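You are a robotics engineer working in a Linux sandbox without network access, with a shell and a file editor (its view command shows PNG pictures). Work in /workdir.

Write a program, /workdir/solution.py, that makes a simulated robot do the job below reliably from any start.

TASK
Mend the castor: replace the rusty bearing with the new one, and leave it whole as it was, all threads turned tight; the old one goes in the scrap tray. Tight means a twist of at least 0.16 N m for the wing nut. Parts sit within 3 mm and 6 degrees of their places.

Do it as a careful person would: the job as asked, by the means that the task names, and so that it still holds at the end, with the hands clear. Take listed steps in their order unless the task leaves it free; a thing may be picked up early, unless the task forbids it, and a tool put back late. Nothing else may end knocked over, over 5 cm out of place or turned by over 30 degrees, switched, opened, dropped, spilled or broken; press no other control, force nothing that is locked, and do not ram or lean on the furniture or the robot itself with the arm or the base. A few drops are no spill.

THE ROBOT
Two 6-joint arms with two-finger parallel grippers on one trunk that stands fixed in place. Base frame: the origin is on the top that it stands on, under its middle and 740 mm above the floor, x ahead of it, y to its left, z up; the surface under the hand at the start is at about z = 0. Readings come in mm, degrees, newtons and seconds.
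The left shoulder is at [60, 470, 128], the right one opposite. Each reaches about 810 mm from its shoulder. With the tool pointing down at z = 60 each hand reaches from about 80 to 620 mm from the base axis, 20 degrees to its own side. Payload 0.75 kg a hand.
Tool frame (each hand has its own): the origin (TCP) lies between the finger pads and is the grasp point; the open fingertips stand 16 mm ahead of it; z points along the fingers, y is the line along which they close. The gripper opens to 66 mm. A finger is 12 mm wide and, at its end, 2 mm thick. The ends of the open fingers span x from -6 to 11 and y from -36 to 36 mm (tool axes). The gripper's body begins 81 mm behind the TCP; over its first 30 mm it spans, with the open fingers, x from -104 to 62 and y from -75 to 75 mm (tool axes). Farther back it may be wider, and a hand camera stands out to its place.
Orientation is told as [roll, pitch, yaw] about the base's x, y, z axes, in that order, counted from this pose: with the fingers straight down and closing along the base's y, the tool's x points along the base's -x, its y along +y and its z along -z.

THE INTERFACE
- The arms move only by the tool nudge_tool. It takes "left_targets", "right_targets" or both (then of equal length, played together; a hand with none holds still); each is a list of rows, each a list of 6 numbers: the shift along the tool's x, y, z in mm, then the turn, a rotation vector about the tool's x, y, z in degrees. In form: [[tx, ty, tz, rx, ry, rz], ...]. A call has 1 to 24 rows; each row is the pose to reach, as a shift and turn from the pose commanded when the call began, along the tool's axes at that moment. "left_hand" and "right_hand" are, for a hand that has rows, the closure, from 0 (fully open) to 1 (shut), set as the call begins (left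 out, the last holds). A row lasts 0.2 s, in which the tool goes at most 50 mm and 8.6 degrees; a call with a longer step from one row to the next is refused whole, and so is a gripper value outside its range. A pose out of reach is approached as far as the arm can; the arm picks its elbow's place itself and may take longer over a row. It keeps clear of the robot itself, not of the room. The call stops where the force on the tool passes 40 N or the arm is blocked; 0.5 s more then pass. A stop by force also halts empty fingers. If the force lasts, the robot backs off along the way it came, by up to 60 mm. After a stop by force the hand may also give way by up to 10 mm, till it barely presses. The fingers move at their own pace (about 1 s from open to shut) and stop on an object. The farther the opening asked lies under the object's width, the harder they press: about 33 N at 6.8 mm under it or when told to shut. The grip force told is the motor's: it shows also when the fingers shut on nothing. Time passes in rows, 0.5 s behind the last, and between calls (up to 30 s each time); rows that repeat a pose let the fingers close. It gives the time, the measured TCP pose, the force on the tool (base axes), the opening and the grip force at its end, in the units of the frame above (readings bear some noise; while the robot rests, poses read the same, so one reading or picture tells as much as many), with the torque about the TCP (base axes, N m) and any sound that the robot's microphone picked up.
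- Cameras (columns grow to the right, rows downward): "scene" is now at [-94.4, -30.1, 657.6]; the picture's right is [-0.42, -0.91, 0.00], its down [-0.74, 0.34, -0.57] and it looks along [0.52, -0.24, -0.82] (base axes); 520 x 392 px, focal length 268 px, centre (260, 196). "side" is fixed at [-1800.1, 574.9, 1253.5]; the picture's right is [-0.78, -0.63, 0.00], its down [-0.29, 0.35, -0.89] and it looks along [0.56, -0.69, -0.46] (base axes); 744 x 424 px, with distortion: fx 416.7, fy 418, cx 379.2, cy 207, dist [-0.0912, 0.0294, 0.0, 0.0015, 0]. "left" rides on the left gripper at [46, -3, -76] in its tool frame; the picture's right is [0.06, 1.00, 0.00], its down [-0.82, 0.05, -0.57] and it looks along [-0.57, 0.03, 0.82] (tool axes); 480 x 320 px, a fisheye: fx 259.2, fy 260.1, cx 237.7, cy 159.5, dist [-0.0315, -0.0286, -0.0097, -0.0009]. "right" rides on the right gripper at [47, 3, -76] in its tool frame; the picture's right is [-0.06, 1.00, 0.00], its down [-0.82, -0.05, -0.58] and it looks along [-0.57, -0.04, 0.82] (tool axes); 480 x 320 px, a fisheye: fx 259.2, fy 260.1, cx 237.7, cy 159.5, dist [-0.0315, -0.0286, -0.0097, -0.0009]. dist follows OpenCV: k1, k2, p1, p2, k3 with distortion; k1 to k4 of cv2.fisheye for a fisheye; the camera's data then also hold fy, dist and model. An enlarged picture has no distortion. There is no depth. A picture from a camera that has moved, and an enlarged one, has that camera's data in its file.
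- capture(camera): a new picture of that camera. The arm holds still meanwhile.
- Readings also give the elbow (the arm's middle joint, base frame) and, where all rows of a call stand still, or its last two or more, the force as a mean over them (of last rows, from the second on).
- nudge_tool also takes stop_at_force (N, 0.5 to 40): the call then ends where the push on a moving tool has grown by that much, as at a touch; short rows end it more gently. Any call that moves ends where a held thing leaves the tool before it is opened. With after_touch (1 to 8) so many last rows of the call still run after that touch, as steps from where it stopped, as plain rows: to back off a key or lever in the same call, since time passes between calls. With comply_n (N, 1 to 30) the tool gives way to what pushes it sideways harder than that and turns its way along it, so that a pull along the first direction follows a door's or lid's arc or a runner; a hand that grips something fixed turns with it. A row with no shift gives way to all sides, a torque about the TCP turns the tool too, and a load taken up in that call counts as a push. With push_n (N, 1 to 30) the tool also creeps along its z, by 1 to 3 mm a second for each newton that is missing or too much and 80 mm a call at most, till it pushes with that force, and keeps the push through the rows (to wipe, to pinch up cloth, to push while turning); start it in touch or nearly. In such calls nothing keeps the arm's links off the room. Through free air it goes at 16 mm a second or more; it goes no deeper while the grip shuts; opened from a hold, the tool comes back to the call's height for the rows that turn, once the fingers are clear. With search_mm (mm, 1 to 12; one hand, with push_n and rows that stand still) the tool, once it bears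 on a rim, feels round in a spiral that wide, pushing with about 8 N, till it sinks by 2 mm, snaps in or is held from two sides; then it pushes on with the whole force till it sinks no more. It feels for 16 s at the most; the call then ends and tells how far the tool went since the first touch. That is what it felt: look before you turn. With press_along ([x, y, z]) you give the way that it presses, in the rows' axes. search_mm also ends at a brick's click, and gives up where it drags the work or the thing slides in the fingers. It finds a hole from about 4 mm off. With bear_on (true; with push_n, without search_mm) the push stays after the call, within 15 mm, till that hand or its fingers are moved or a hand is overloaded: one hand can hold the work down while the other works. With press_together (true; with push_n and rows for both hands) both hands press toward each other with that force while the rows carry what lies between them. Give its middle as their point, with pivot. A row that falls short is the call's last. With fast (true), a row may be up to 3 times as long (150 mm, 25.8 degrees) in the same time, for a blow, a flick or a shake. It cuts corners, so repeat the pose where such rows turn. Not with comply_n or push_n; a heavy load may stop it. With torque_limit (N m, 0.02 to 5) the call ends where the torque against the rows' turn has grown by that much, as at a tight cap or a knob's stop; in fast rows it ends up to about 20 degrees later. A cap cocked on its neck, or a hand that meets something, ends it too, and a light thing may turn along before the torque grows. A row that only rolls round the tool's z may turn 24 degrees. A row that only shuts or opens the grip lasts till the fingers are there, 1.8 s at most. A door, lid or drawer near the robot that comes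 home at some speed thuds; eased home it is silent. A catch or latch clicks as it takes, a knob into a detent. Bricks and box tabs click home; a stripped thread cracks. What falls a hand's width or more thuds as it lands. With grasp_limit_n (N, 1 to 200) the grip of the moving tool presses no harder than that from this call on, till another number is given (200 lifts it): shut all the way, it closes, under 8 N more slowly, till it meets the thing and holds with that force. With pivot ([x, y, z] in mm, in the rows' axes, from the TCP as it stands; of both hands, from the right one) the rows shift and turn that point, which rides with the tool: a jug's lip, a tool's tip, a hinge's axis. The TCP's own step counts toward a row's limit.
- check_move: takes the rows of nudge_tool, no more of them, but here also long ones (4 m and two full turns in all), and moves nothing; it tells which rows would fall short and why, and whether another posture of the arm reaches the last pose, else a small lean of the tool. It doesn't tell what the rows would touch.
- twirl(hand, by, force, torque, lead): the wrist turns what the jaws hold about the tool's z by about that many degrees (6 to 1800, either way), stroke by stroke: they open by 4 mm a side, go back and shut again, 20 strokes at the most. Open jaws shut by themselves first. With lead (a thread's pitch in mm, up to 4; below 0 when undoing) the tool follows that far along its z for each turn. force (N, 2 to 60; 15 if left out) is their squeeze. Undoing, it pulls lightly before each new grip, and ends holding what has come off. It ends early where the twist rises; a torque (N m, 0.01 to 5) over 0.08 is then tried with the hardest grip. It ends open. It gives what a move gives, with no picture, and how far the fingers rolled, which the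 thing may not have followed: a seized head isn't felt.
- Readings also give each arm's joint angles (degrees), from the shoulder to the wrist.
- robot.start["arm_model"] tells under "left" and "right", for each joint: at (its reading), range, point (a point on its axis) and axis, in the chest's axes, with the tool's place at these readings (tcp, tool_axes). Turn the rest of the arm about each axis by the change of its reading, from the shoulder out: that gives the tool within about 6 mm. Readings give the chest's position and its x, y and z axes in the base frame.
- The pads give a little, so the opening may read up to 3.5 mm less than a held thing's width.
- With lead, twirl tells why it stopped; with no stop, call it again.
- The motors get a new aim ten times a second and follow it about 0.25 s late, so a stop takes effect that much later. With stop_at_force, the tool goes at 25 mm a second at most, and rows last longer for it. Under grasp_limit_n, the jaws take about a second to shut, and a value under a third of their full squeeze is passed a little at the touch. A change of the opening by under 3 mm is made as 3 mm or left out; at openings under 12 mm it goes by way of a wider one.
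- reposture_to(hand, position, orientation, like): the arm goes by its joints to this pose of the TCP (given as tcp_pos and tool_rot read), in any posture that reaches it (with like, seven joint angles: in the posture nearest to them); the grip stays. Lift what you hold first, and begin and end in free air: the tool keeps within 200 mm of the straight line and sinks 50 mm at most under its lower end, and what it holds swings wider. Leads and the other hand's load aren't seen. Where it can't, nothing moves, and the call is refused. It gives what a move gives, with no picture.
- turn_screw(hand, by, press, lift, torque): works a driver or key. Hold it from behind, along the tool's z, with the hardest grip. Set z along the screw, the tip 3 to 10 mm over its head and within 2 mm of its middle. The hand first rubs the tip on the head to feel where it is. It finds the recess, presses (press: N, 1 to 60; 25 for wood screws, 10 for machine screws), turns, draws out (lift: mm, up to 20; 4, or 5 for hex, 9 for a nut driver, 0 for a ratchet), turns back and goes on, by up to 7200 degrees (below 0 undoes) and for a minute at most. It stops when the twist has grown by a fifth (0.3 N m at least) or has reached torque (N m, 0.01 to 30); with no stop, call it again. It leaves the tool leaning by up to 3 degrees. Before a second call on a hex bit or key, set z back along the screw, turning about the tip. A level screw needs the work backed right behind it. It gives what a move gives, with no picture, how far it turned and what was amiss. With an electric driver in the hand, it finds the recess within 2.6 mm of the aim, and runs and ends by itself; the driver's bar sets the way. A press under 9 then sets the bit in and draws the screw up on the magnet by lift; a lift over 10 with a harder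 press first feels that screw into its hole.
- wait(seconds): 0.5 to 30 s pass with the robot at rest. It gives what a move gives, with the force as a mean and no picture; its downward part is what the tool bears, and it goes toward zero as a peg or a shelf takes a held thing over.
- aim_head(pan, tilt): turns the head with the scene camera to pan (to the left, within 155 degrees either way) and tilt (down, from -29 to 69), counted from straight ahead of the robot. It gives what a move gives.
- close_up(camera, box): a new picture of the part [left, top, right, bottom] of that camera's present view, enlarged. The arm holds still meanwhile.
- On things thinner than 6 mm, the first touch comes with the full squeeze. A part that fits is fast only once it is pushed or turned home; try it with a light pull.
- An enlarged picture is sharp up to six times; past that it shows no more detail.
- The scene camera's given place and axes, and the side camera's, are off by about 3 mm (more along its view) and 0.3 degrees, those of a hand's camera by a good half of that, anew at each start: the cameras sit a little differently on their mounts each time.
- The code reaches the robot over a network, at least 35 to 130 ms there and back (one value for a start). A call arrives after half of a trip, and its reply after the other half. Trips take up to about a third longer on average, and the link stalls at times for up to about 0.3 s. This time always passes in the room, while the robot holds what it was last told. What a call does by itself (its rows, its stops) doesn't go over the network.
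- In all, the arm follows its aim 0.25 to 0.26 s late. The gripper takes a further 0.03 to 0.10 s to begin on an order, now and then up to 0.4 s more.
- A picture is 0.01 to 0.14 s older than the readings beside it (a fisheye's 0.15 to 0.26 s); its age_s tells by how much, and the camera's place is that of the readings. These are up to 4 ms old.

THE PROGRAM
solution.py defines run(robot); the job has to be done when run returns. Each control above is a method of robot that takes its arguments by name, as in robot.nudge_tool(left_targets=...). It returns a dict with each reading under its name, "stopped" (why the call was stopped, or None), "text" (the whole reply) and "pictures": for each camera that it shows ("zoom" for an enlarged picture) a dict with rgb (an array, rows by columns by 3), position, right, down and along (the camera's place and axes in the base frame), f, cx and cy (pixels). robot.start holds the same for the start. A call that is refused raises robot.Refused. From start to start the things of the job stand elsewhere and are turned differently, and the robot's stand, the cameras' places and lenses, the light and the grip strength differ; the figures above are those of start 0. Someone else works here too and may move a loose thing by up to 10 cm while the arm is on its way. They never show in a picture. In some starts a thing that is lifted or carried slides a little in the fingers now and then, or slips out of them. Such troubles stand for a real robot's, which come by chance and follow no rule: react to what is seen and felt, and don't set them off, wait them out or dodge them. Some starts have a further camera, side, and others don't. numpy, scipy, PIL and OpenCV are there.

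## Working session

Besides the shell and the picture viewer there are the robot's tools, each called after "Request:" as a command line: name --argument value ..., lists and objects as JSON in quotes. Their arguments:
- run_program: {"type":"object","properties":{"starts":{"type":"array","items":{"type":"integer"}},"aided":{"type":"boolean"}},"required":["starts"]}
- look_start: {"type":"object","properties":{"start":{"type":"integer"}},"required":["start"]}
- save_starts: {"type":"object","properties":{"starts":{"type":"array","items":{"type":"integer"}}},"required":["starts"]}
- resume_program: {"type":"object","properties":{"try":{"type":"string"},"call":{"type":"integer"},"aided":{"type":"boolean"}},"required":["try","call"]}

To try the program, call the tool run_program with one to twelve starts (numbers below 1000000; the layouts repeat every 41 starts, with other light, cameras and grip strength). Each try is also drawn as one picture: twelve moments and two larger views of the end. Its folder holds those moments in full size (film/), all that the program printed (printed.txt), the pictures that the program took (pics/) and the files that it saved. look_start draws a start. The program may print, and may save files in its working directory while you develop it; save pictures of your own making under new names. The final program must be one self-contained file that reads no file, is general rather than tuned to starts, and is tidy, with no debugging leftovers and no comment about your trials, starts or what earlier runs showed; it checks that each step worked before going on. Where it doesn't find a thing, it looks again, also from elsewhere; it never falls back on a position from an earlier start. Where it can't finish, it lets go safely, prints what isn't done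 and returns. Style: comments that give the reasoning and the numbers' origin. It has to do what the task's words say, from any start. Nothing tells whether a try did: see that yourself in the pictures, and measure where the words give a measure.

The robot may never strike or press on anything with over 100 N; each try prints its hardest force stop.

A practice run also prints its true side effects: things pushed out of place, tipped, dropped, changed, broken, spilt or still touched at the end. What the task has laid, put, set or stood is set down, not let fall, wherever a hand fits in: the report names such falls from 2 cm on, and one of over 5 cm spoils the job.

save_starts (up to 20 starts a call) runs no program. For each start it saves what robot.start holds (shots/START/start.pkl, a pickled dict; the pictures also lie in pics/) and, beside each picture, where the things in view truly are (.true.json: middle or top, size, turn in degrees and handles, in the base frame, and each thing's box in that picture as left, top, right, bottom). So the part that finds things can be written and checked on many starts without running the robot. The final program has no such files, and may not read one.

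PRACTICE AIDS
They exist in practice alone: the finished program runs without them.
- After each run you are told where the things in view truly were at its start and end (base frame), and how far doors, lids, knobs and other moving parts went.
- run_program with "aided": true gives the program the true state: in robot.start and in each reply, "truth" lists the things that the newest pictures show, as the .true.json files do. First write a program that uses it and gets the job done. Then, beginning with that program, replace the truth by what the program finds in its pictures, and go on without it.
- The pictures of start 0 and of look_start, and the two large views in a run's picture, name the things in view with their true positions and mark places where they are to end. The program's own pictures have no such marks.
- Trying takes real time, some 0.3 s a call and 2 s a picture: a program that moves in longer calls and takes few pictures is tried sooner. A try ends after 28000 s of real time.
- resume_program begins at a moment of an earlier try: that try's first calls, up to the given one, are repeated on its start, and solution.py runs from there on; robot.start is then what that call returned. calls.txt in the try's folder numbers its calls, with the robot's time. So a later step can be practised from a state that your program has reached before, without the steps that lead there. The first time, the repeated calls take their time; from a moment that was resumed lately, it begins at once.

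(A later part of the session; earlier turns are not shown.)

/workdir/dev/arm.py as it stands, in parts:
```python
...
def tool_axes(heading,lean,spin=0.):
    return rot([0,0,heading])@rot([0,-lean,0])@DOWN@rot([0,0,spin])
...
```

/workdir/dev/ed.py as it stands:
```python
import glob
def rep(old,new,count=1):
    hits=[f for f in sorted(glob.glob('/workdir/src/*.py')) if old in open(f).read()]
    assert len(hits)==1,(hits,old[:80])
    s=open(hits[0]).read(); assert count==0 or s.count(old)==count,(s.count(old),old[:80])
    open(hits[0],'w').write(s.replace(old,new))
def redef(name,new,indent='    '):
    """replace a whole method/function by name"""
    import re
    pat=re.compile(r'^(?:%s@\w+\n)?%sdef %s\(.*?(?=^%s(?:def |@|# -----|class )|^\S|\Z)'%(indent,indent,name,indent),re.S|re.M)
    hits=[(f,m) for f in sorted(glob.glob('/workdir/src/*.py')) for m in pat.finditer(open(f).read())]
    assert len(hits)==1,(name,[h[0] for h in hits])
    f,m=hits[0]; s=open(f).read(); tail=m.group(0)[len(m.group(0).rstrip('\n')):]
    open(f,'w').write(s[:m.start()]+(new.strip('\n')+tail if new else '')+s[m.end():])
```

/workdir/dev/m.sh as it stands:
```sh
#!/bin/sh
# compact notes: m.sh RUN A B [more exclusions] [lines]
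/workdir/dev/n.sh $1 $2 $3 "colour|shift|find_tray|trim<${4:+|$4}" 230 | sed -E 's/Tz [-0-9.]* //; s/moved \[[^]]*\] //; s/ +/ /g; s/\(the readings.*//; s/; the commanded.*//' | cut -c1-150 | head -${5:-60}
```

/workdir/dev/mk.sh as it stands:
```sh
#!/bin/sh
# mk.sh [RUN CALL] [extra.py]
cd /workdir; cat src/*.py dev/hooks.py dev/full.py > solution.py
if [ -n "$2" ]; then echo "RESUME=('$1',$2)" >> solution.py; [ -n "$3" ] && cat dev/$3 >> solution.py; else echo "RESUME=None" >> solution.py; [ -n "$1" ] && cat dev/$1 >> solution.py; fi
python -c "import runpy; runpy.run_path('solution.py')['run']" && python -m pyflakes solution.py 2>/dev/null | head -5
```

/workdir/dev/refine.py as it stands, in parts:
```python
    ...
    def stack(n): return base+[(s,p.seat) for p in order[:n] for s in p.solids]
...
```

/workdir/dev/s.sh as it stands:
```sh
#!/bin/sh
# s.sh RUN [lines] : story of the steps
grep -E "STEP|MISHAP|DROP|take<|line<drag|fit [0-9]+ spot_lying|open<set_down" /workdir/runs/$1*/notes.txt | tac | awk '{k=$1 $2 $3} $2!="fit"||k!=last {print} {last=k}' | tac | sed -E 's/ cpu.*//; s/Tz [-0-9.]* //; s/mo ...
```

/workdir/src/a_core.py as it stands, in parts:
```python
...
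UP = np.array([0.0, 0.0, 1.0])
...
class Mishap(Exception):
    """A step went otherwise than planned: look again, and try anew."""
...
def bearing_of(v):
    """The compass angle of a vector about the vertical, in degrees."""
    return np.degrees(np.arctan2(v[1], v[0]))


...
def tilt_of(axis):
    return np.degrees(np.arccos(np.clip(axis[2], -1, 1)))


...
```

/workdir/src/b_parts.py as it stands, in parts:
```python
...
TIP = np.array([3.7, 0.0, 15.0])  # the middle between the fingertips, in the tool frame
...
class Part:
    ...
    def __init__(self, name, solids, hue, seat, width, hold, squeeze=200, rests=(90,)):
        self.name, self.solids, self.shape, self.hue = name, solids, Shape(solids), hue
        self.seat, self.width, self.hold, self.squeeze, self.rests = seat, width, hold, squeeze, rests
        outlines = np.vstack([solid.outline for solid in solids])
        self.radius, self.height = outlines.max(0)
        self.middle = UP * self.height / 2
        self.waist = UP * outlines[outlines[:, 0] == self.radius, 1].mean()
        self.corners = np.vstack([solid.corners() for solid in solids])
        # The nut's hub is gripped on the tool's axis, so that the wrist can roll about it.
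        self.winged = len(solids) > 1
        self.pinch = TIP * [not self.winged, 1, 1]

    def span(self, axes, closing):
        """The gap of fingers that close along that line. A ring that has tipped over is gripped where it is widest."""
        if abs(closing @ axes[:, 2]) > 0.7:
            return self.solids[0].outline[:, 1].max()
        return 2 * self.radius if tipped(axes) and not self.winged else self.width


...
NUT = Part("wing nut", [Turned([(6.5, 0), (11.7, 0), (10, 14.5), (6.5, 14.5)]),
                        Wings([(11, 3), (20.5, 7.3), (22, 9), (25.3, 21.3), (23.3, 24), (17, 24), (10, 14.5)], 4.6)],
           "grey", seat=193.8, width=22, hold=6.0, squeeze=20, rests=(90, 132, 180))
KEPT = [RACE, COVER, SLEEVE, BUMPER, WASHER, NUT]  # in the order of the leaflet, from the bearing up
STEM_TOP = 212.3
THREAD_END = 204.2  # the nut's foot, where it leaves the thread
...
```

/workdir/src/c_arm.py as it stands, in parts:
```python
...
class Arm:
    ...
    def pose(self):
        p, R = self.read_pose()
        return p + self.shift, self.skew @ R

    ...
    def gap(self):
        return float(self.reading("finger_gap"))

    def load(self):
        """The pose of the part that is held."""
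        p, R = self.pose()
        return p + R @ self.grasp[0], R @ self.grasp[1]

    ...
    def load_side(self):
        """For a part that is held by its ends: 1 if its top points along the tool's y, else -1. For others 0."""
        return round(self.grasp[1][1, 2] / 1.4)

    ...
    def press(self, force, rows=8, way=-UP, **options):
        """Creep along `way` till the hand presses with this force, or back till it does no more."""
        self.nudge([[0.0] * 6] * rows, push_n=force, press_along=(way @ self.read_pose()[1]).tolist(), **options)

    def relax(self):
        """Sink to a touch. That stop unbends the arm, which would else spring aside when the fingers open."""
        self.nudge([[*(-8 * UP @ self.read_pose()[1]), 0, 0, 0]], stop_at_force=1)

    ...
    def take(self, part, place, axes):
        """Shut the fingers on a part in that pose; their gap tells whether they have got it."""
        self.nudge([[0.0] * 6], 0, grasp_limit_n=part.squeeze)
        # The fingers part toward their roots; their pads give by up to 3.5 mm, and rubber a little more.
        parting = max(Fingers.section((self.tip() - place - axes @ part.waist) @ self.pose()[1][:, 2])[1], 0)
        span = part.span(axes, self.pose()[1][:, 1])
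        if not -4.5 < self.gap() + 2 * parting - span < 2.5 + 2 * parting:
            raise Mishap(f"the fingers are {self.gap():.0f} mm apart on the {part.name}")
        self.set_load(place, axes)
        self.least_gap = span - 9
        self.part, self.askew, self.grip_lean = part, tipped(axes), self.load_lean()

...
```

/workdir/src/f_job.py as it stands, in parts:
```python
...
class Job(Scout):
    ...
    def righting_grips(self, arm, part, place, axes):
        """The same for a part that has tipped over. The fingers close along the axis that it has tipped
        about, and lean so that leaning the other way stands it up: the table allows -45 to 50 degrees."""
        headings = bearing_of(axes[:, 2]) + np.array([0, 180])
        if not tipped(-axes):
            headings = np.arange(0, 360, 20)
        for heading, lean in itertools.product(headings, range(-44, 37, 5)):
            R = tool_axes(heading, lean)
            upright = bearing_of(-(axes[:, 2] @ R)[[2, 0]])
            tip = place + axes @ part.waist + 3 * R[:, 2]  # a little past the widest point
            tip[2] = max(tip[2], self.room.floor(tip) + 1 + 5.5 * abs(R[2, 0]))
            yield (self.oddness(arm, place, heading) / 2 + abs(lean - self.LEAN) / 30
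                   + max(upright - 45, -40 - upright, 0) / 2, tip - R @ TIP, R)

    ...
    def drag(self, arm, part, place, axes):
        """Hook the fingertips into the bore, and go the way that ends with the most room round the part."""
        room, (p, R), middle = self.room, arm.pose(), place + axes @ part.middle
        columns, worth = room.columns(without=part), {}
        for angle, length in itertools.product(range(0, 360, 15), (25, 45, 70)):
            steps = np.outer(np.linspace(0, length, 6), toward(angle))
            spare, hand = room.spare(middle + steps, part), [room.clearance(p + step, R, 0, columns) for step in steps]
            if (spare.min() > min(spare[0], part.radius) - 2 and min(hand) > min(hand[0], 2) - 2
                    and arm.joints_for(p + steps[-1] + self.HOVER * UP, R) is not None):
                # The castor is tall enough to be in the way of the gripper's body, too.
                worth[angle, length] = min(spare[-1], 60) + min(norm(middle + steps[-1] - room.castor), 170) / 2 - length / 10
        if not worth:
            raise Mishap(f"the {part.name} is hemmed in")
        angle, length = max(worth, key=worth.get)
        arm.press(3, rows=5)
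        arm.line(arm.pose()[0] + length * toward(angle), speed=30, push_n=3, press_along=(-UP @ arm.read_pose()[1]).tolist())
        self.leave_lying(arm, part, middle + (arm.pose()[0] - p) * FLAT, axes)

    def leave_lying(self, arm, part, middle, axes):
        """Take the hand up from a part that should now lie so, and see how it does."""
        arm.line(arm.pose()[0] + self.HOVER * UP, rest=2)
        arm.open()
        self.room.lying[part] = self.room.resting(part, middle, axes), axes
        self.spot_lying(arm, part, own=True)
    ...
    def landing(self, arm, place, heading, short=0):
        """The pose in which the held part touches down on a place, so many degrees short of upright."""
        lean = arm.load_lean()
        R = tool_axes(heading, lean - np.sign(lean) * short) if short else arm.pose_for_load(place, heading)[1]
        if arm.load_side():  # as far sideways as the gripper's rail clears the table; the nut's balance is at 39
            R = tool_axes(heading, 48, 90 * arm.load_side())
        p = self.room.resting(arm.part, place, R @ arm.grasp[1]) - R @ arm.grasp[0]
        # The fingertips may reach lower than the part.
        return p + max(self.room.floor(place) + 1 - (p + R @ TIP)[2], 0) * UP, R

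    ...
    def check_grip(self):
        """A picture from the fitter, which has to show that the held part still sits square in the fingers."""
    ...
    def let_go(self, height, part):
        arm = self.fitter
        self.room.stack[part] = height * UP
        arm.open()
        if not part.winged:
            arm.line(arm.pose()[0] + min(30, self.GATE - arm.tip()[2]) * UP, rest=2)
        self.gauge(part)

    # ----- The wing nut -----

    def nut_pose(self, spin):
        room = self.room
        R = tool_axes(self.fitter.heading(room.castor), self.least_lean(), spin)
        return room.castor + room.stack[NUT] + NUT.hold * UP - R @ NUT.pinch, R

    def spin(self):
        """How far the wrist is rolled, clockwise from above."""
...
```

```bash
cd /workdir; dev/s.sh 080 100 | sed 's/wing nut //' | awk 'NR>12'
```

```text
[643] l take<lift 1 tip [159.4 22.3 4.8] gap 22.10 j7 -27 
[647] DROP [378.8 196.2 178.1]
[647] == STEP lost  t 1028
[652] == STEP lying  t 1033
[654] fit 12 spot_lying<pick_up q 0.67 p [440.5 254. 8.6] tilt 89.9 yaw -15 TRUE [437, 238, 11] -9 164 90
[664] l take<lift 1 tip [436.5 247.5 9.5] gap 13.60 j7 13 
[665] == STEP held  t 1057
[672] l open<set_down 1 tip [260.3 74.6 10.8] gap 25.90 j7 -46 
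[675] l open<set_down 1 tip [262.7 108.5 68.6] gap 65.60 j7 -30 
[681] == STEP lying  t 1084
[683] fit 18 spot_lying<pick_up q 0.67 p [252.1 77.1 0.9] tilt 1.0 yaw -5 TRUE [259, 74, 12] 0 175 0
[690] l take<lift 1 tip [253. 75.9 4.6] gap 22.10 j7 75 
[693] DROP [305.8 190.4 107.6]
[693] == STEP lost  t 1110
[698] == STEP lying  t 1116
[700] fit 23 spot_lying<pick_up q 0.68 p [490.6 252. 16.5] tilt 131.7 yaw 133 TRUE [497, 252, 10] -7 131 133
[714] l take<lift 1 tip [493.6 253.4 14.6] gap 13.60 j7 -38 
[715] == STEP held  t 1145
[723] l open<set_down 1 tip [254.7 76.2 7.8] gap 27.60 j7 47 
[726] l open<set_down 1 tip [230.1 100.2 68.8] gap 65.60 j7 29 
[732] == STEP lying  t 1179
[735] fit 29 spot_lying<pick_up q 0.73 p [253.2 74.4 -1.8] tilt 1.5 yaw 51 TRUE [254, 74, 12] 0 50 0
[744] l take<lift 1 tip [254.7 80.4 4.4] gap 22.10 j7 -69 
[748] DROP [298.7 180.6 137.4]
[748] == STEP lost  t 1213
[754] == STEP lying  t 1222
[757] fit 34 spot_lying<pick_up q 0.78 p [291.4 72.7 13.5] tilt 131.8 yaw -81 TRUE [287, 68, 10] -7 -81 133
[768] l take<lift 1 tip [290.4 72.3 11.8] gap 13.40 j7 29 
[769] == STEP held  t 1249
[777] l open<set_down 1 tip [394.3 207.6 8.9] gap 26.60 j7 -45 
[780] l open<set_down 1 tip [382. 237.3 65.5] gap 66 j7 -29 
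[786] == STEP lying  t 1280
[788] fit 40 spot_lying<pick_up q 0.71 p [388.4 211.3 0.2] tilt 0.4 yaw 18 TRUE [391, 210, 12] 0 17 0
[798] l take<lift 1 tip [382.7 213.1 3.6] gap 21.40 j7 61 
[804] DROP [351.4 252.7 161.3]
[804] == STEP lost  t 1321
[818] == STEP lying  t 1356
[820] fit 51 spot_lying<pick_up q 0.74 p [482.3 98.5 -1.5] tilt 0.3 yaw 81 TRUE [481, 93, 12] 0 80 0
[829] l take<lift 1 tip [475.2 100.6 5.4] gap 22.10 j7 -84 
[834] DROP [278.7 56.8 122.8]
[834] == STEP lost  t 1399
[842] == STEP lying  t 1414
[847] fit 56 spot_lying<pick_up q 0.66 p [295.7 -6.3 6.3] tilt 89.2 yaw -87 TRUE [300, -10, 11] -9 -90 90
[856] r take<lift 1 tip [302.5 -7.5 8.3] gap 13.70 j7 100 
[857] == STEP held  t 1447
[864] r open<set_down 1 tip [135.3 8.9 11.5] gap 26.20 j7 -42 
[867] r open<set_down 1 tip [144.4 -24.3 69.6] gap 65.80 j7 -22 
[873] == STEP lying  t 1476
[876] fit 62 spot_lying<pick_up q 0.64 p [144.6 -0.1 -11.2] tilt 5.3 yaw 35 TRUE [153, -11, 12] 0 -146 0
[886] l take<lift 1 tip [152.9 -8.5 6.1] gap 22.10 j7 -70 
[893] DROP [301.3 200.4 175.1]
[893] == STEP lost  t 1529
[900] == STEP lying  t 1543
[903] fit 67 spot_lying<pick_up q 0.65 p [164. -26.4 16.8] tilt 135.9 yaw -94 TRUE [157, -27, 10] -7 86 133
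[914] l line<drag 7 tip [176.6 -24.9 24.7] gap 0 j7 -1 3
[917] fit 69 spot_lying<leave_lying q 0.31 p [179.4 -22.6 17.7] tilt 131.4 yaw -89 TRUE [166, -23, 11] -9 85 90
[917] !! MISHAP the has moved spot_lying<leave_lying<drag<pick_up
[917] == STEP lying  t 1575
[919] fit 70 spot_lying<pick_up q 0.74 p [178.9 -21.7 11.7] tilt 89.9 yaw -93 TRUE [166, -23, 11] -9 85 90
[928] l take<lift 1 tip [169.2 -22.5 8.8] gap 13.60 j7 -37 
[929] == STEP held  t 1598
[937] l open<set_down 1 tip [259.3 73.5 16.6] gap 26.80 j7 -42 
[940] l open<set_down 1 tip [260.8 108.6 72.4] gap 65.60 j7 -26 
[945] == STEP lying  t 1624
[947] fit 76 spot_lying<pick_up q 0.67 p [257.6 81.6 6.8] tilt 1.7 yaw -28 TRUE [256, 82, 12] 0 152 0
[957] !! MISHAP stopped in row 1 (left hand): the held thing left the tool; the commanded pose is now the measured one take<lift<pick_up
[957] l take<lift 1 tip [248.7 86.4 4.6] gap 3.50 j7 40 
[959] == STEP lying  t 1652
[961] fit 78 spot_lying<pick_up q 0.70 p [263. 78.4 -0.5] tilt 0.4 yaw -29 TRUE [266, 77, 12] 0 151 0
[970] l take<lift 1 tip [250.4 85.6 4. ] gap 3.40 j7 43 
[970] !! MISHAP the fingers are 3 mm apart on the take<lift<pick_up
[972] == STEP lying  t 1669
[974] fit 80 spot_lying<pick_up q 0.74 p [265.6 78.5 1.6] tilt 0.9 yaw -29 TRUE [276, 72, 12] 0 151 0
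[984] l line<drag 7 tip [241.5 80.3 13.5] gap 0 j7 5 3
[987] fit 82 spot_lying<leave_lying q 0.78 p [232.1 84.9 -0.8] tilt 1.2 yaw -30 TRUE [256, 74, 12] 0 150 0
[987] == STEP lying  t 1691
[989] fit 83 spot_lying<pick_up q 0.77 p [227.8 85.9 -3.4] tilt 0.4 yaw -31 TRUE [256, 74, 12] 0 150 0
[998] l take<lift 1 tip [230.4 88.3 3.7] gap 21.80 j7 85 
[1004] DROP [420.2 216.1 162.7]
```

```bash
cd /workdir; grep -E "^\[(94[6-9]|95[0-7]|96[1-9]|970)\]" runs/080_start225/notes.txt | grep -v colour | sed -E 's/Tz [-0-9.]* //; s/ +/ /g' | cut -c1-170; echo; grep -E "^\[(65[6-9]|66[0-9])\]" runs/073_start226/notes.txt | grep -v colour | sed -E 's/ +/ /g' | cut -c1-150
```

```text
[946] l swing<travel 21 tip [257.2 87.6 66.3] F [-3. 9. 1.] gap 65.60 j7 39 
[947] fit 76 spot_lying<pick_up wing nut q 0.62 moved [ 5. -2.3 3.2 -0.9 -0.2 -0.5] p [258.8 80.8 3.2] tilt 0.9 yaw -28 TRUE [256.0, 82.0, 12.0] 0.00 152.00 0
[947] fit 76 spot_lying<pick_up wing nut q 0.66 moved [ 3.9 -1.7 5.9 -1.2 -0.9 -0.6] p [257.9 81.3 5.9] tilt 1.5 yaw -28 TRUE [256.0, 82.0, 12.0] 0.00 152.00 0
[947] fit 76 spot_lying<pick_up wing nut q 0.65 moved [-0.1 0.1 0.4 -0.2 -0.1 -0.1] p [257.8 81.4 6.2] tilt 1.7 yaw -28 TRUE [256.0, 82.0, 12.0] 0.00 152.00 0
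[947] fit 76 spot_lying<pick_up wing nut q 0.67 moved [ 3.6 -1.5 6.7 -1.3 -1. -0.6] p [257.7 81.5 6.7] tilt 1.6 yaw -28 TRUE [256.0, 82.0, 12.0] 0.00 152.00 0
[947] fit 76 spot_lying<pick_up wing nut q 0.67 moved [-0. 0. 0.1 -0.1 -0. 0. ] p [257.6 81.6 6.8] tilt 1.7 yaw -28 TRUE [256.0, 82.0, 12.0] 0.00 152.00 0
[947] shift l [3.3 4.8 0.5] [ 2.7 1.4 -0. ]
[948] l line<reach 6 tip [252.9 80.8 35.3] F [ 1. -2. 4.] gap 65.60 j7 40 
[949] l trim<reach 4 tip [250.3 85.6 31. ] F [ 2. -3. 3.] gap 65.60 j7 40 
[950] fit 77 pick_up<advance wing nut q 0.71 moved [ 0.4 -0.1 0.3 -0.1 -0.4 0. ] p [254.3 83.2 0.3] tilt 0.4 yaw -28 TRUE [256.0, 82.0, 12.0] 0.00 152.00 0
[950] shift l [3.1 4.8 0.1] [ 2.8 1.8 -0. ]
[951] l trim<reach 3 tip [249. 87.8 30.4] F [-3. 8. -1.] gap 65.60 j7 39 
[952] l trim<reach 3 tip [249.7 88.1 31.2] F [-4. 8. -0.] gap 65.60 j7 39 
[953] l trim<reach 3 tip [249.9 84.2 33.9] F [-3. 6. 0.] gap 65.60 j7 39 
[954] l line<reach 5 tip [252.1 82.4 6.5] F [ 2. -2. 4.] gap 65.60 j7 39 
[955] l trim<reach 3 tip [250.4 85.8 4.4] F [0. 1. 3.] gap 65.60 j7 40 
[956] l trim<reach 3 tip [249.6 86.4 4.3] F [-1. 5. -0.] gap 65.60 j7 40 
[957] STOP stopped in row 1 (left hand): the held thing left the tool; the commanded pose is now the measured one
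[957] !! MISHAP stopped in row 1 (left hand): the held thing left the tool; the commanded pose is now the measured one take<lift<pick_up<advance
[957] l take<lift 1 tip [248.7 86.4 4.6] F [-0. 2. 1.] gap 3.50 j7 40 
[961] fit 78 spot_lying<pick_up wing nut q 0.65 moved [ 8.5 -4.5 0.7 0.4 -0.1 -1.2] p [262.3 78.9 0.7] tilt 0.4 yaw -29 TRUE [266.0, 77.0, 12.0] 0.00 151.00 0
[961] fit 78 spot_lying<pick_up wing nut q 0.68 moved [ 8.9 -4.8 -0.3 0. -0.3 -1.3] p [262.8 78.5 -0.3] tilt 0.3 yaw -29 TRUE [266.0, 77.0, 12.0] 0.00 151.00 0
[961] fit 78 spot_lying<pick_up wing nut q 0.70 moved [ 0.1 -0.1 -0.2 -0.1 -0.1 -0. ] p [263. 78.4 -0.5] tilt 0.4 yaw -29 TRUE [266.0, 77.0, 12.0] 0.00 151.00 0
[961] shift l [-5.2 9.7 1. ] [ 2.7 1.8 -0. ]
[962] l line<reach 6 tip [249.7 84.3 34.2] F [ 0. -3. 4.] gap 66.00 j7 44 
[963] fit 79 pick_up<advance wing nut q 0.68 moved [ 0.9 -0.1 0.7 0.1 -0. 0. ] p [254.8 83.2 0.7] tilt 0.1 yaw -29 TRUE [266.0, 77.0, 12.0] 0.00 151.00 0
[963] shift l [-6.2 9.8 0.4] [ 2.6 1.8 -0. ]
[964] l trim<reach 3 tip [252.1 86.8 31.2] F [-1. 0. 3.] gap 66.00 j7 44 
[965] l trim<reach 3 tip [248.6 86.6 30.9] F [-4. 8. 1.] gap 66.00 j7 43 
[966] l trim<reach 3 tip [250.2 85.5 32.6] F [-4. 8. -2.] gap 66.00 j7 43 
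[967] l line<reach 5 tip [252.7 83. 7.6] F [ 0. -2. 4.] gap 66.00 j7 44 
[968] l trim<reach 3 tip [252. 85.3 4.7] F [ 2. -3. 4.] gap 66.00 j7 44 
[969] l trim<reach 3 tip [249. 86.2 3.8] F [-4. 4. 1.] gap 66.00 j7 44 
[970] l take<lift 1 tip [250.4 85.6 4. ] F [-3. 6. 1.] gap 3.40 j7 43 
[970] !! MISHAP the fingers are 3 mm apart on the wing nut take<lift<pick_up<advance

[656] l roll<grip_nut 1 tip [299.6 17.3 200.4] F [ 7. -12. 5.] Tz -0.12 gap 66.00 j7 95 
[657] l trim<reach 4 tip [298.1 17.7 206.1] F [-3. 7. -7.] Tz 0.07 gap 66.00 j7 96 
[658] l trim<reach 4 tip [299.9 16.2 210.6] F [ 2. -4. 0.] Tz 0.10 gap 66.00 j7 95 
[659] l take<grip_nut 1 tip [300. 17.1 209.5] F [-2. 5. 0.] Tz -0.08 gap 22.30 j7 95 
[660] l roll<turn_nut 9 tip [306.1 20.9 209.4] F [ 6. -11. 7.] Tz 0.13 gap 22.30 j7 -88 
[661] l open<leave_nut 1 tip [306.6 20.2 209.5] F [ 4. -7. 4.] Tz -0.05 gap 65.70 j7 -88 
[662] l roll<leave_nut 8 tip [300. 16.3 213.8] F [ 6. -10. 6.] Tz -0.09 gap 65.70 j7 87 
[663] fit 118 sight<gauge Turned q 0.78 moved [ 0.5 -1.4 -0.8 0. -0.4 -0. ] p [303.9 17.7 -0.8] tilt 0.4
[663] shift l [ 2.5 -3.4 0.4] [ 0.6 0.3 -0. ]
[663] fit 118 gauge<leave_nut wing nut q 0.74 moved [-0.1 0. -0.1 -0. 0. 1.6] p [302.3 19. 201.2] tilt 0.0 yaw -148
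[663] fit 118 gauge<leave_nut wing nut q 0.75 moved [ -0.1 -0. -0.1 -0. 0. -23.3] p [302.3 19. 201.2] tilt 0.0 yaw -148
[664] l roll<grip_nut 1 tip [300.2 16.7 211.5] F [ 7. -12. 6.] Tz -0.14 gap 65.70 j7 94 
[665] l trim<reach 4 tip [298.6 16.9 209.2] F [ 3. -4. 2.] Tz 0.02 gap 65.70 j7 94 
[666] l take<grip_nut 1 tip [291.6 13.2 208.8] F [ 2. -5. 2.] Tz -0.12 gap 16.40 j7 94 
[667] !! MISHAP the wing nut has left the fingers roll<turn_nut<stroke<tighten
[667] l roll<turn_nut 9 tip [317.6 28.5 208. ] F [4. 2. 1.] Tz 0.22 gap 11.20 j7 -87 
[668] l open<withdraw 1 tip [302.5 21.4 209.2] F [-8. 15. -7.] Tz 0.13 gap 66.00 j7 -88 
[669] l roll<withdraw 4 tip [297.5 21.7 206.9] F [ 2. -4. 2.] Tz -0.13 gap 66.00 j7 -0 
```

```bash
cd /workdir; cat runs/073_start*/notes.txt | grep "take<grip_nut" | sed -E 's/.*gap ([0-9.]+).*/\1/' | awk '{h[int($1*2)/2]++} END{for(k in h) print k,h[k]}' | sort -n | tr '\n' ';'; echo; for d in runs/073_start*; do awk '/== STEP/{p=$4" "$5} /take</ && p!="wing nut"{for(i=1;i<=NF;i++) if($i=="gap") print p,$(i+1)} /take<lift/ && p=="wing nut"{for(i=1;i<=NF;i++) if($i=="gap") print p,$(i+1)}' $d/notes.txt; done | sort -k1,2 -k3n | awk '{k=$1" "$2; a[k]=a[k]" "$3+0} END{for(k in a) print k":"a[k]}'; grep -n "pinch" src/*.py
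```

```text
0 2;15 1;16 3;20.5 8;21 15;21.5 10;22 249;22.5 1;
top race: 53.6 53.6 54.4 54.5 54.6 54.6 54.7 54.7 54.8 54.9 55 55.1 55.1 55.1 55.2 55.2 55.2 55.2 55.4 55.4 55.4
new bearing: 49.3 49.3 49.3 49.4 49.6 49.6 49.9 49.9 50 50.2 50.4
rusty bearing: 47.9 47.9 48.2 48.2 48.2 48.3 48.3 48.4 48.4 48.4 48.4 48.5 49.3 49.5 49.9 49.9 50.5 50.5 50.7 50.7 50.8 51 51
thick washer: 33.1 33.1 33.2 33.2 33.3 33.3 33.3 33.3 33.3 33.4 33.4 33.4 33.4 33.5 33.8 34 34.1 34.1 34.2 34.3 34.3 34.3 34.3
wing nut: 19.8 22 22 22.1 22.1 22.1 22.1 22.1 22.1 22.1 22.1 25 25.4
dust cover: 55.1 55.4 55.6 55.6 55.7 55.9 56 56 56.1 56.2 56.3 56.3 56.4 56.4 56.4 56.5 56.5 56.7 56.7 56.9 56.9
steel sleeve: 19.5 19.5 19.5 19.6 19.6 19.6 19.6 19.6 19.6 19.7 19.7 19.7 20.1 20.4 20.5 20.6 20.7 20.8 20.9 20.9 20.9 21
red bumper: 55.4 55.8 56.1 56.2 56.3 56.8 56.8 56.8 56.8 57.2 57.3 57.3 57.3 57.4 57.4 57.4 57.4 57.4 57.4 57.4 57.5 57.6
src/b_parts.py:78:        self.pinch = TIP * [not self.winged, 1, 1]
src/c_arm.py:291:        pinch = (part.hold + 3) * UP
src/c_arm.py:292:        fit = find_pose(view, part.shape, place, axes, 2, 3, pinch)
src/c_arm.py:296:                rough = Fit(view, part.shape, place + (axes - turned) @ pinch, turned, 3, 6, pinch)
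src/c_arm.py:297:                fine = Fit(view, part.shape, rough.p, rough.R, 2, 3, pinch)
src/f_job.py:66:                   place + max(part.hold, 2.5) * UP - R @ part.pinch, R)
src/f_job.py:572:        return room.castor + room.stack[NUT] + NUT.hold * UP - R @ NUT.pinch, R
```

```bash
cd /workdir/dev; cat > /tmp/e.py <<'EOF'
from ed import *
rep('''        # The nut's hub is gripped on the tool's axis, so that the wrist can roll about it.
        self.winged = len(solids) > 1
        self.pinch = TIP * [not self.winged, 1, 1]
''','''        self.winged = len(solids) > 1
''')
rep("        self.waist = UP * outlines[outlines[:, 0] == self.radius, 1].mean()\n",
    "        body = solids[0].outline\n        self.waist = UP * body[body[:, 0] == body[:, 0].max(), 1].mean()\n")
rep("- R @ part.pinch, R)","- R @ TIP, R)")
rep('''        return room.castor + room.stack[NUT] + NUT.hold * UP - R @ NUT.pinch, R''',
'''        # On the tool's axis, about which the wrist rolls, the hub would be too near the fingertips' edge.
        return room.castor + room.stack[NUT] + NUT.hold * UP - R @ (TIP * [0.5, 1, 1]), R''')
rep('seat=193.8, width=22, hold=6.0','seat=193.8, width=23.4, hold=6.0')
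rep('''        # The fingers part toward their roots; their pads give by up to 3.5 mm, and rubber a little more.
''','''        # The fingers part toward their roots; their pads give by up to 3.5 mm, and rubber a little more.
        # The nut is held more lightly: there, so narrow a gap means that the hub is half squeezed out.
''')
rep('''        span = part.span(axes, self.pose()[1][:, 1])
        if not -4.5 < self.gap()''','''        span, give = part.span(axes, self.pose()[1][:, 1]), 3.3 if part.winged else 4.5
        if not -give < self.gap()''')
EOF
PYTHONPATH=$PYTHONPATH:. python /tmp/e.py; cd ..; sed -n '/def free_spot/,/def set_down/p' src/f_job.py; grep -E "STEP|MISHAP" runs/073_start219/notes.txt | tail -22 | cut -c1-120; dev/m.sh 073_start219 606 626 "zzz" 40
```

```text
    def free_spot(self, arm, taker):
        """A place on the bare mat where the arm can put its part down and the taker can pick it up."""
        room, part = self.room, arm.part
        spots = np.array(list(itertools.product(range(80, 480, 15), range(-420, 421, 15), [0])), float)
        columns = room.columns() + room.grounds()
        spare = np.minimum(room.to_clutter(spots), np.min([column.distance(spots) for column in columns], 0))
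        # Comfortably within reach, near the castor, and with room for open fingers all round.
        cost = (sum(np.maximum(abs(norm((spots - a.chain.shoulder) * FLAT, axis=1) - 400) - 60, 0) for a in (arm, taker))
                + 0.3 * norm(spots - room.castor, axis=1) + 6 * np.maximum(70 - spare, 0))
        if NEW in room.lying:
            cost += 2 * np.maximum(130 - norm(spots - room.lying[NEW][0], axis=1), 0)
        cost += 200 * np.array([len(self.failures(spot)) for spot in spots])
        cost[spare < part.radius + 14] = np.inf
        # If the hand can't lean far enough to stand a part up, the nut settles by itself from 38 degrees,
        # and the flat cover from 74. Failing that, the part is laid down for a better grip.
        lean = arm.load_lean()
        shorts = [short for short in (0, 10, 20, 30, 38, 74, *part.rests) if -46 < lean - np.sign(lean) * short < 67]
        for short, (least, count) in itertools.product(shorts, ((10, 60), (2, 300))):
            for spot in spots[np.argsort(cost)[:min(count, np.isfinite(cost).sum())]]:
                if self.way_down(arm, spot, short, least) is not None and (
                        taker is arm or arm.askew or self.grasp_for(taker, part, spot, rot(z=taker.heading(spot)), least)):
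                    return spot, short
        raise Impasse(f"there is no free place for the {part.name}")

    def set_down(self, arm, place, short=0):
[524] == STEP thick washer lying -> on the castor t 891 cpu 49
[536] == STEP thick washer held -> on the castor t 908 cpu 49
[537] !! MISHAP the thick washer has left the fingers swing<travel<go_over_stem<put_on
[538] == STEP thick washer lost -> on the castor t 913 cpu 50
[543] == STEP thick washer lying -> on the castor t 918 cpu 50
[554] == STEP thick washer held -> on the castor t 936 cpu 50
[585] == STEP wing nut lying -> on the castor t 991 cpu 66
[588] !! MISHAP the wing nut isn't where it lay spot_lying<pick_up<advance<persist
[588] == STEP wing nut lost -> on the castor t 998 cpu 73
[593] == STEP wing nut lying -> on the castor t 1011 cpu 76
[605] == STEP wing nut held -> on the castor t 1034 cpu 76
[623] !! MISHAP the wing nut isn't on the stem gauge<let_go<put_on<advance
[625] == STEP wing nut lost -> on the castor t 1064 cpu 80
[626] !! MISHAP the wing nut isn't on the stem gauge<find_again<advance<persist
[627] == STEP wing nut lost -> on the castor t 1071 cpu 82
[631] == STEP wing nut lying -> on the castor t 1073 cpu 86
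[648] == STEP wing nut lying -> on the castor t 1104 cpu 86
[657] == STEP wing nut held -> on the castor t 1124 cpu 91
[671] == STEP wing nut stem -> on the castor t 1146 cpu 94
[759] !! MISHAP the wing nut isn't on the stem gauge<leave_nut<stroke<tighten
[761] == STEP wing nut lost -> on the castor t 1321 cpu 120
[762] == STEP wing nut stem -> on the castor t 1321 cpu 120
[606] l swing<travel 11 tip [318. 181.4 209.5] F [ 8. -8. 3.] gap 22.10 j7 -1 
[607] l swing<travel 13 tip [293.7 24.2 243.1] F [-5. 12. -6.] gap 22.10 j7 -1 
[608] fit 115 check_load<check_grip wing nut q 0.73 p [297.5 18.4 240. ] tilt 16.8 yaw 118
[608] fit 115 sight<put_on Turned q 0.73 p [292.6 26.8 0. ] tilt 0.7
[609] l line<reach 6 tip [291.4 25. 224.1] F [-8. 16. -9.] gap 22.10 j7 -1 
[613] fit 116 check_load<check_grip wing nut q 0.64 p [293.7 24.5 217.8] tilt 2.5 yaw 118
[613] fit 116 check_load<check_grip wing nut q 0.69 p [293.3 24.8 218.8] tilt 2.0 yaw 118
[613] fit 116 check_load<check_grip wing nut q 0.68 p [293.3 24.8 219. ] tilt 2.0 yaw 118
[613] fit 116 check_load<check_grip wing nut q 0.67 p [293.3 24.8 219. ] tilt 2.1 yaw 118
[613] fit 116 check_load<check_grip wing nut q 0.67 p [293.3 24.9 219. ] tilt 2.1 yaw 118
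[613] fit 116 check_load<check_grip wing nut q 0.63 p [293.6 24.9 217.5] tilt 6.6 yaw 118
[613] fit 116 check_load<check_grip wing nut q 0.62 p [293.5 24.9 217.9] tilt 6.1 yaw 118
[613] fit 116 check_load<check_grip wing nut q 0.59 p [295.3 22. 215.4] tilt 5.2 yaw 118
[613] fit 116 check_load<check_grip wing nut q 0.59 p [295.3 22.1 215.4] tilt 4.4 yaw 118
[613] fit 116 check_load<check_grip wing nut q 0.50 p [292.6 26.6 217.5] tilt 28.4 yaw 119
[613] fit 116 check_load<check_grip wing nut q 0.53 p [299.6 14.5 219.8] tilt 45.8 yaw 116
[613] fit 116 check_load<check_grip wing nut q 0.51 p [299.7 14.5 219.9] tilt 46.2 yaw 116
[613] fit 116 sight<poise Turned q 0.75 p [295.8 22.5 0. ] tilt 0.1
[618] fit 117 check_load<check_grip wing nut q 0.75 p [295.7 23.3 218.5] tilt 2.0 yaw 118
[618] fit 117 sight<poise Turned q 0.72 p [294.9 22.9 0. ] tilt 0.1
[619] l line<thread_on 7 tip [292.5 25.6 207.8] F [ 7. -13. 9.] gap 21.60 j7 -2 
[620] l press<put_on 5 tip [292.6 25.6 207.7] F [ 5. -8. 4.] gap 21.20 j7 -2 3
[621] STOP stopped in row 1 (left hand): the force on the tool changed by as much as was asked
[621] l relax<put_on 1 tip [292.4 26.7 207.7] F [-2. 6. -4.] gap 20.60 j7 -2 
[622] SOUND heard: thud
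[622] l open<let_go 1 tip [291.4 27.8 207.5] F [-2. 4. -3.] gap 66.00 j7 -2 
[623] fit 118 sight<gauge Turned q 0.68 p [295.1 22.7 0.5] tilt 0.1
[623] !! MISHAP the wing nut isn't on the stem gauge<let_go<put_on<advance
[624] l roll<withdraw 1 tip [291.2 28.8 207.1] F [-2. 3. -2.] gap 66.00 j7 -2 
[625] l line<withdraw 5 tip [295.5 23.2 243.4] F [ 7. -14. 7.] gap 66.00 j7 -3 
[625] == STEP wing nut lost -> on the castor t 1064 cpu 80
[626] fit 119 sight<gauge Turned q 0.73 p [293.2 25.3 -0.6] tilt 0.1
[626] !! MISHAP the wing nut isn't on the stem gauge<find_again<advance<persist
```

```bash
cd /workdir/dev; cat > /tmp/e.py <<'EOF'
from ed import *
rep('''            arm.press(3, rows=5)
            arm.relax()
            room.wings, self.tight = bearing_of(arm.load()[1][:, 0]), False
            return self.let_go(THREAD_END, part)
''','''            arm.press(3, rows=5)
            arm.relax()
            self.check_grip()  # instead of going on, it may have pivoted in the fingers
            at, axes = arm.load()
            if at[2] > STEM_TOP - 3.5 or tilt_of(axes[:, 2]) > 13:
                raise Mishap("the wing nut doesn't go on")
            room.wings, self.tight = bearing_of(axes[:, 0]), False
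            return self.let_go(THREAD_END, part)
''')
rep('''        if arm.load_side():  # as far sideways as the gripper's rail clears the table; the nut's balance is at 39
            R = tool_axes(heading, 48, 90 * arm.load_side())
''','''        if arm.load_side():
            # Sideways, the gripper's rail clears the table up to this lean. From 39 degrees on the nut drops on its foot.
            R = tool_axes(heading, 48, 90 * arm.load_side())
''')
EOF
PYTHONPATH=$PYTHONPATH:. python /tmp/e.py; cd ..; cp -r src dev/src_bak7; dev/mk.sh
```

```text
(no output)
```

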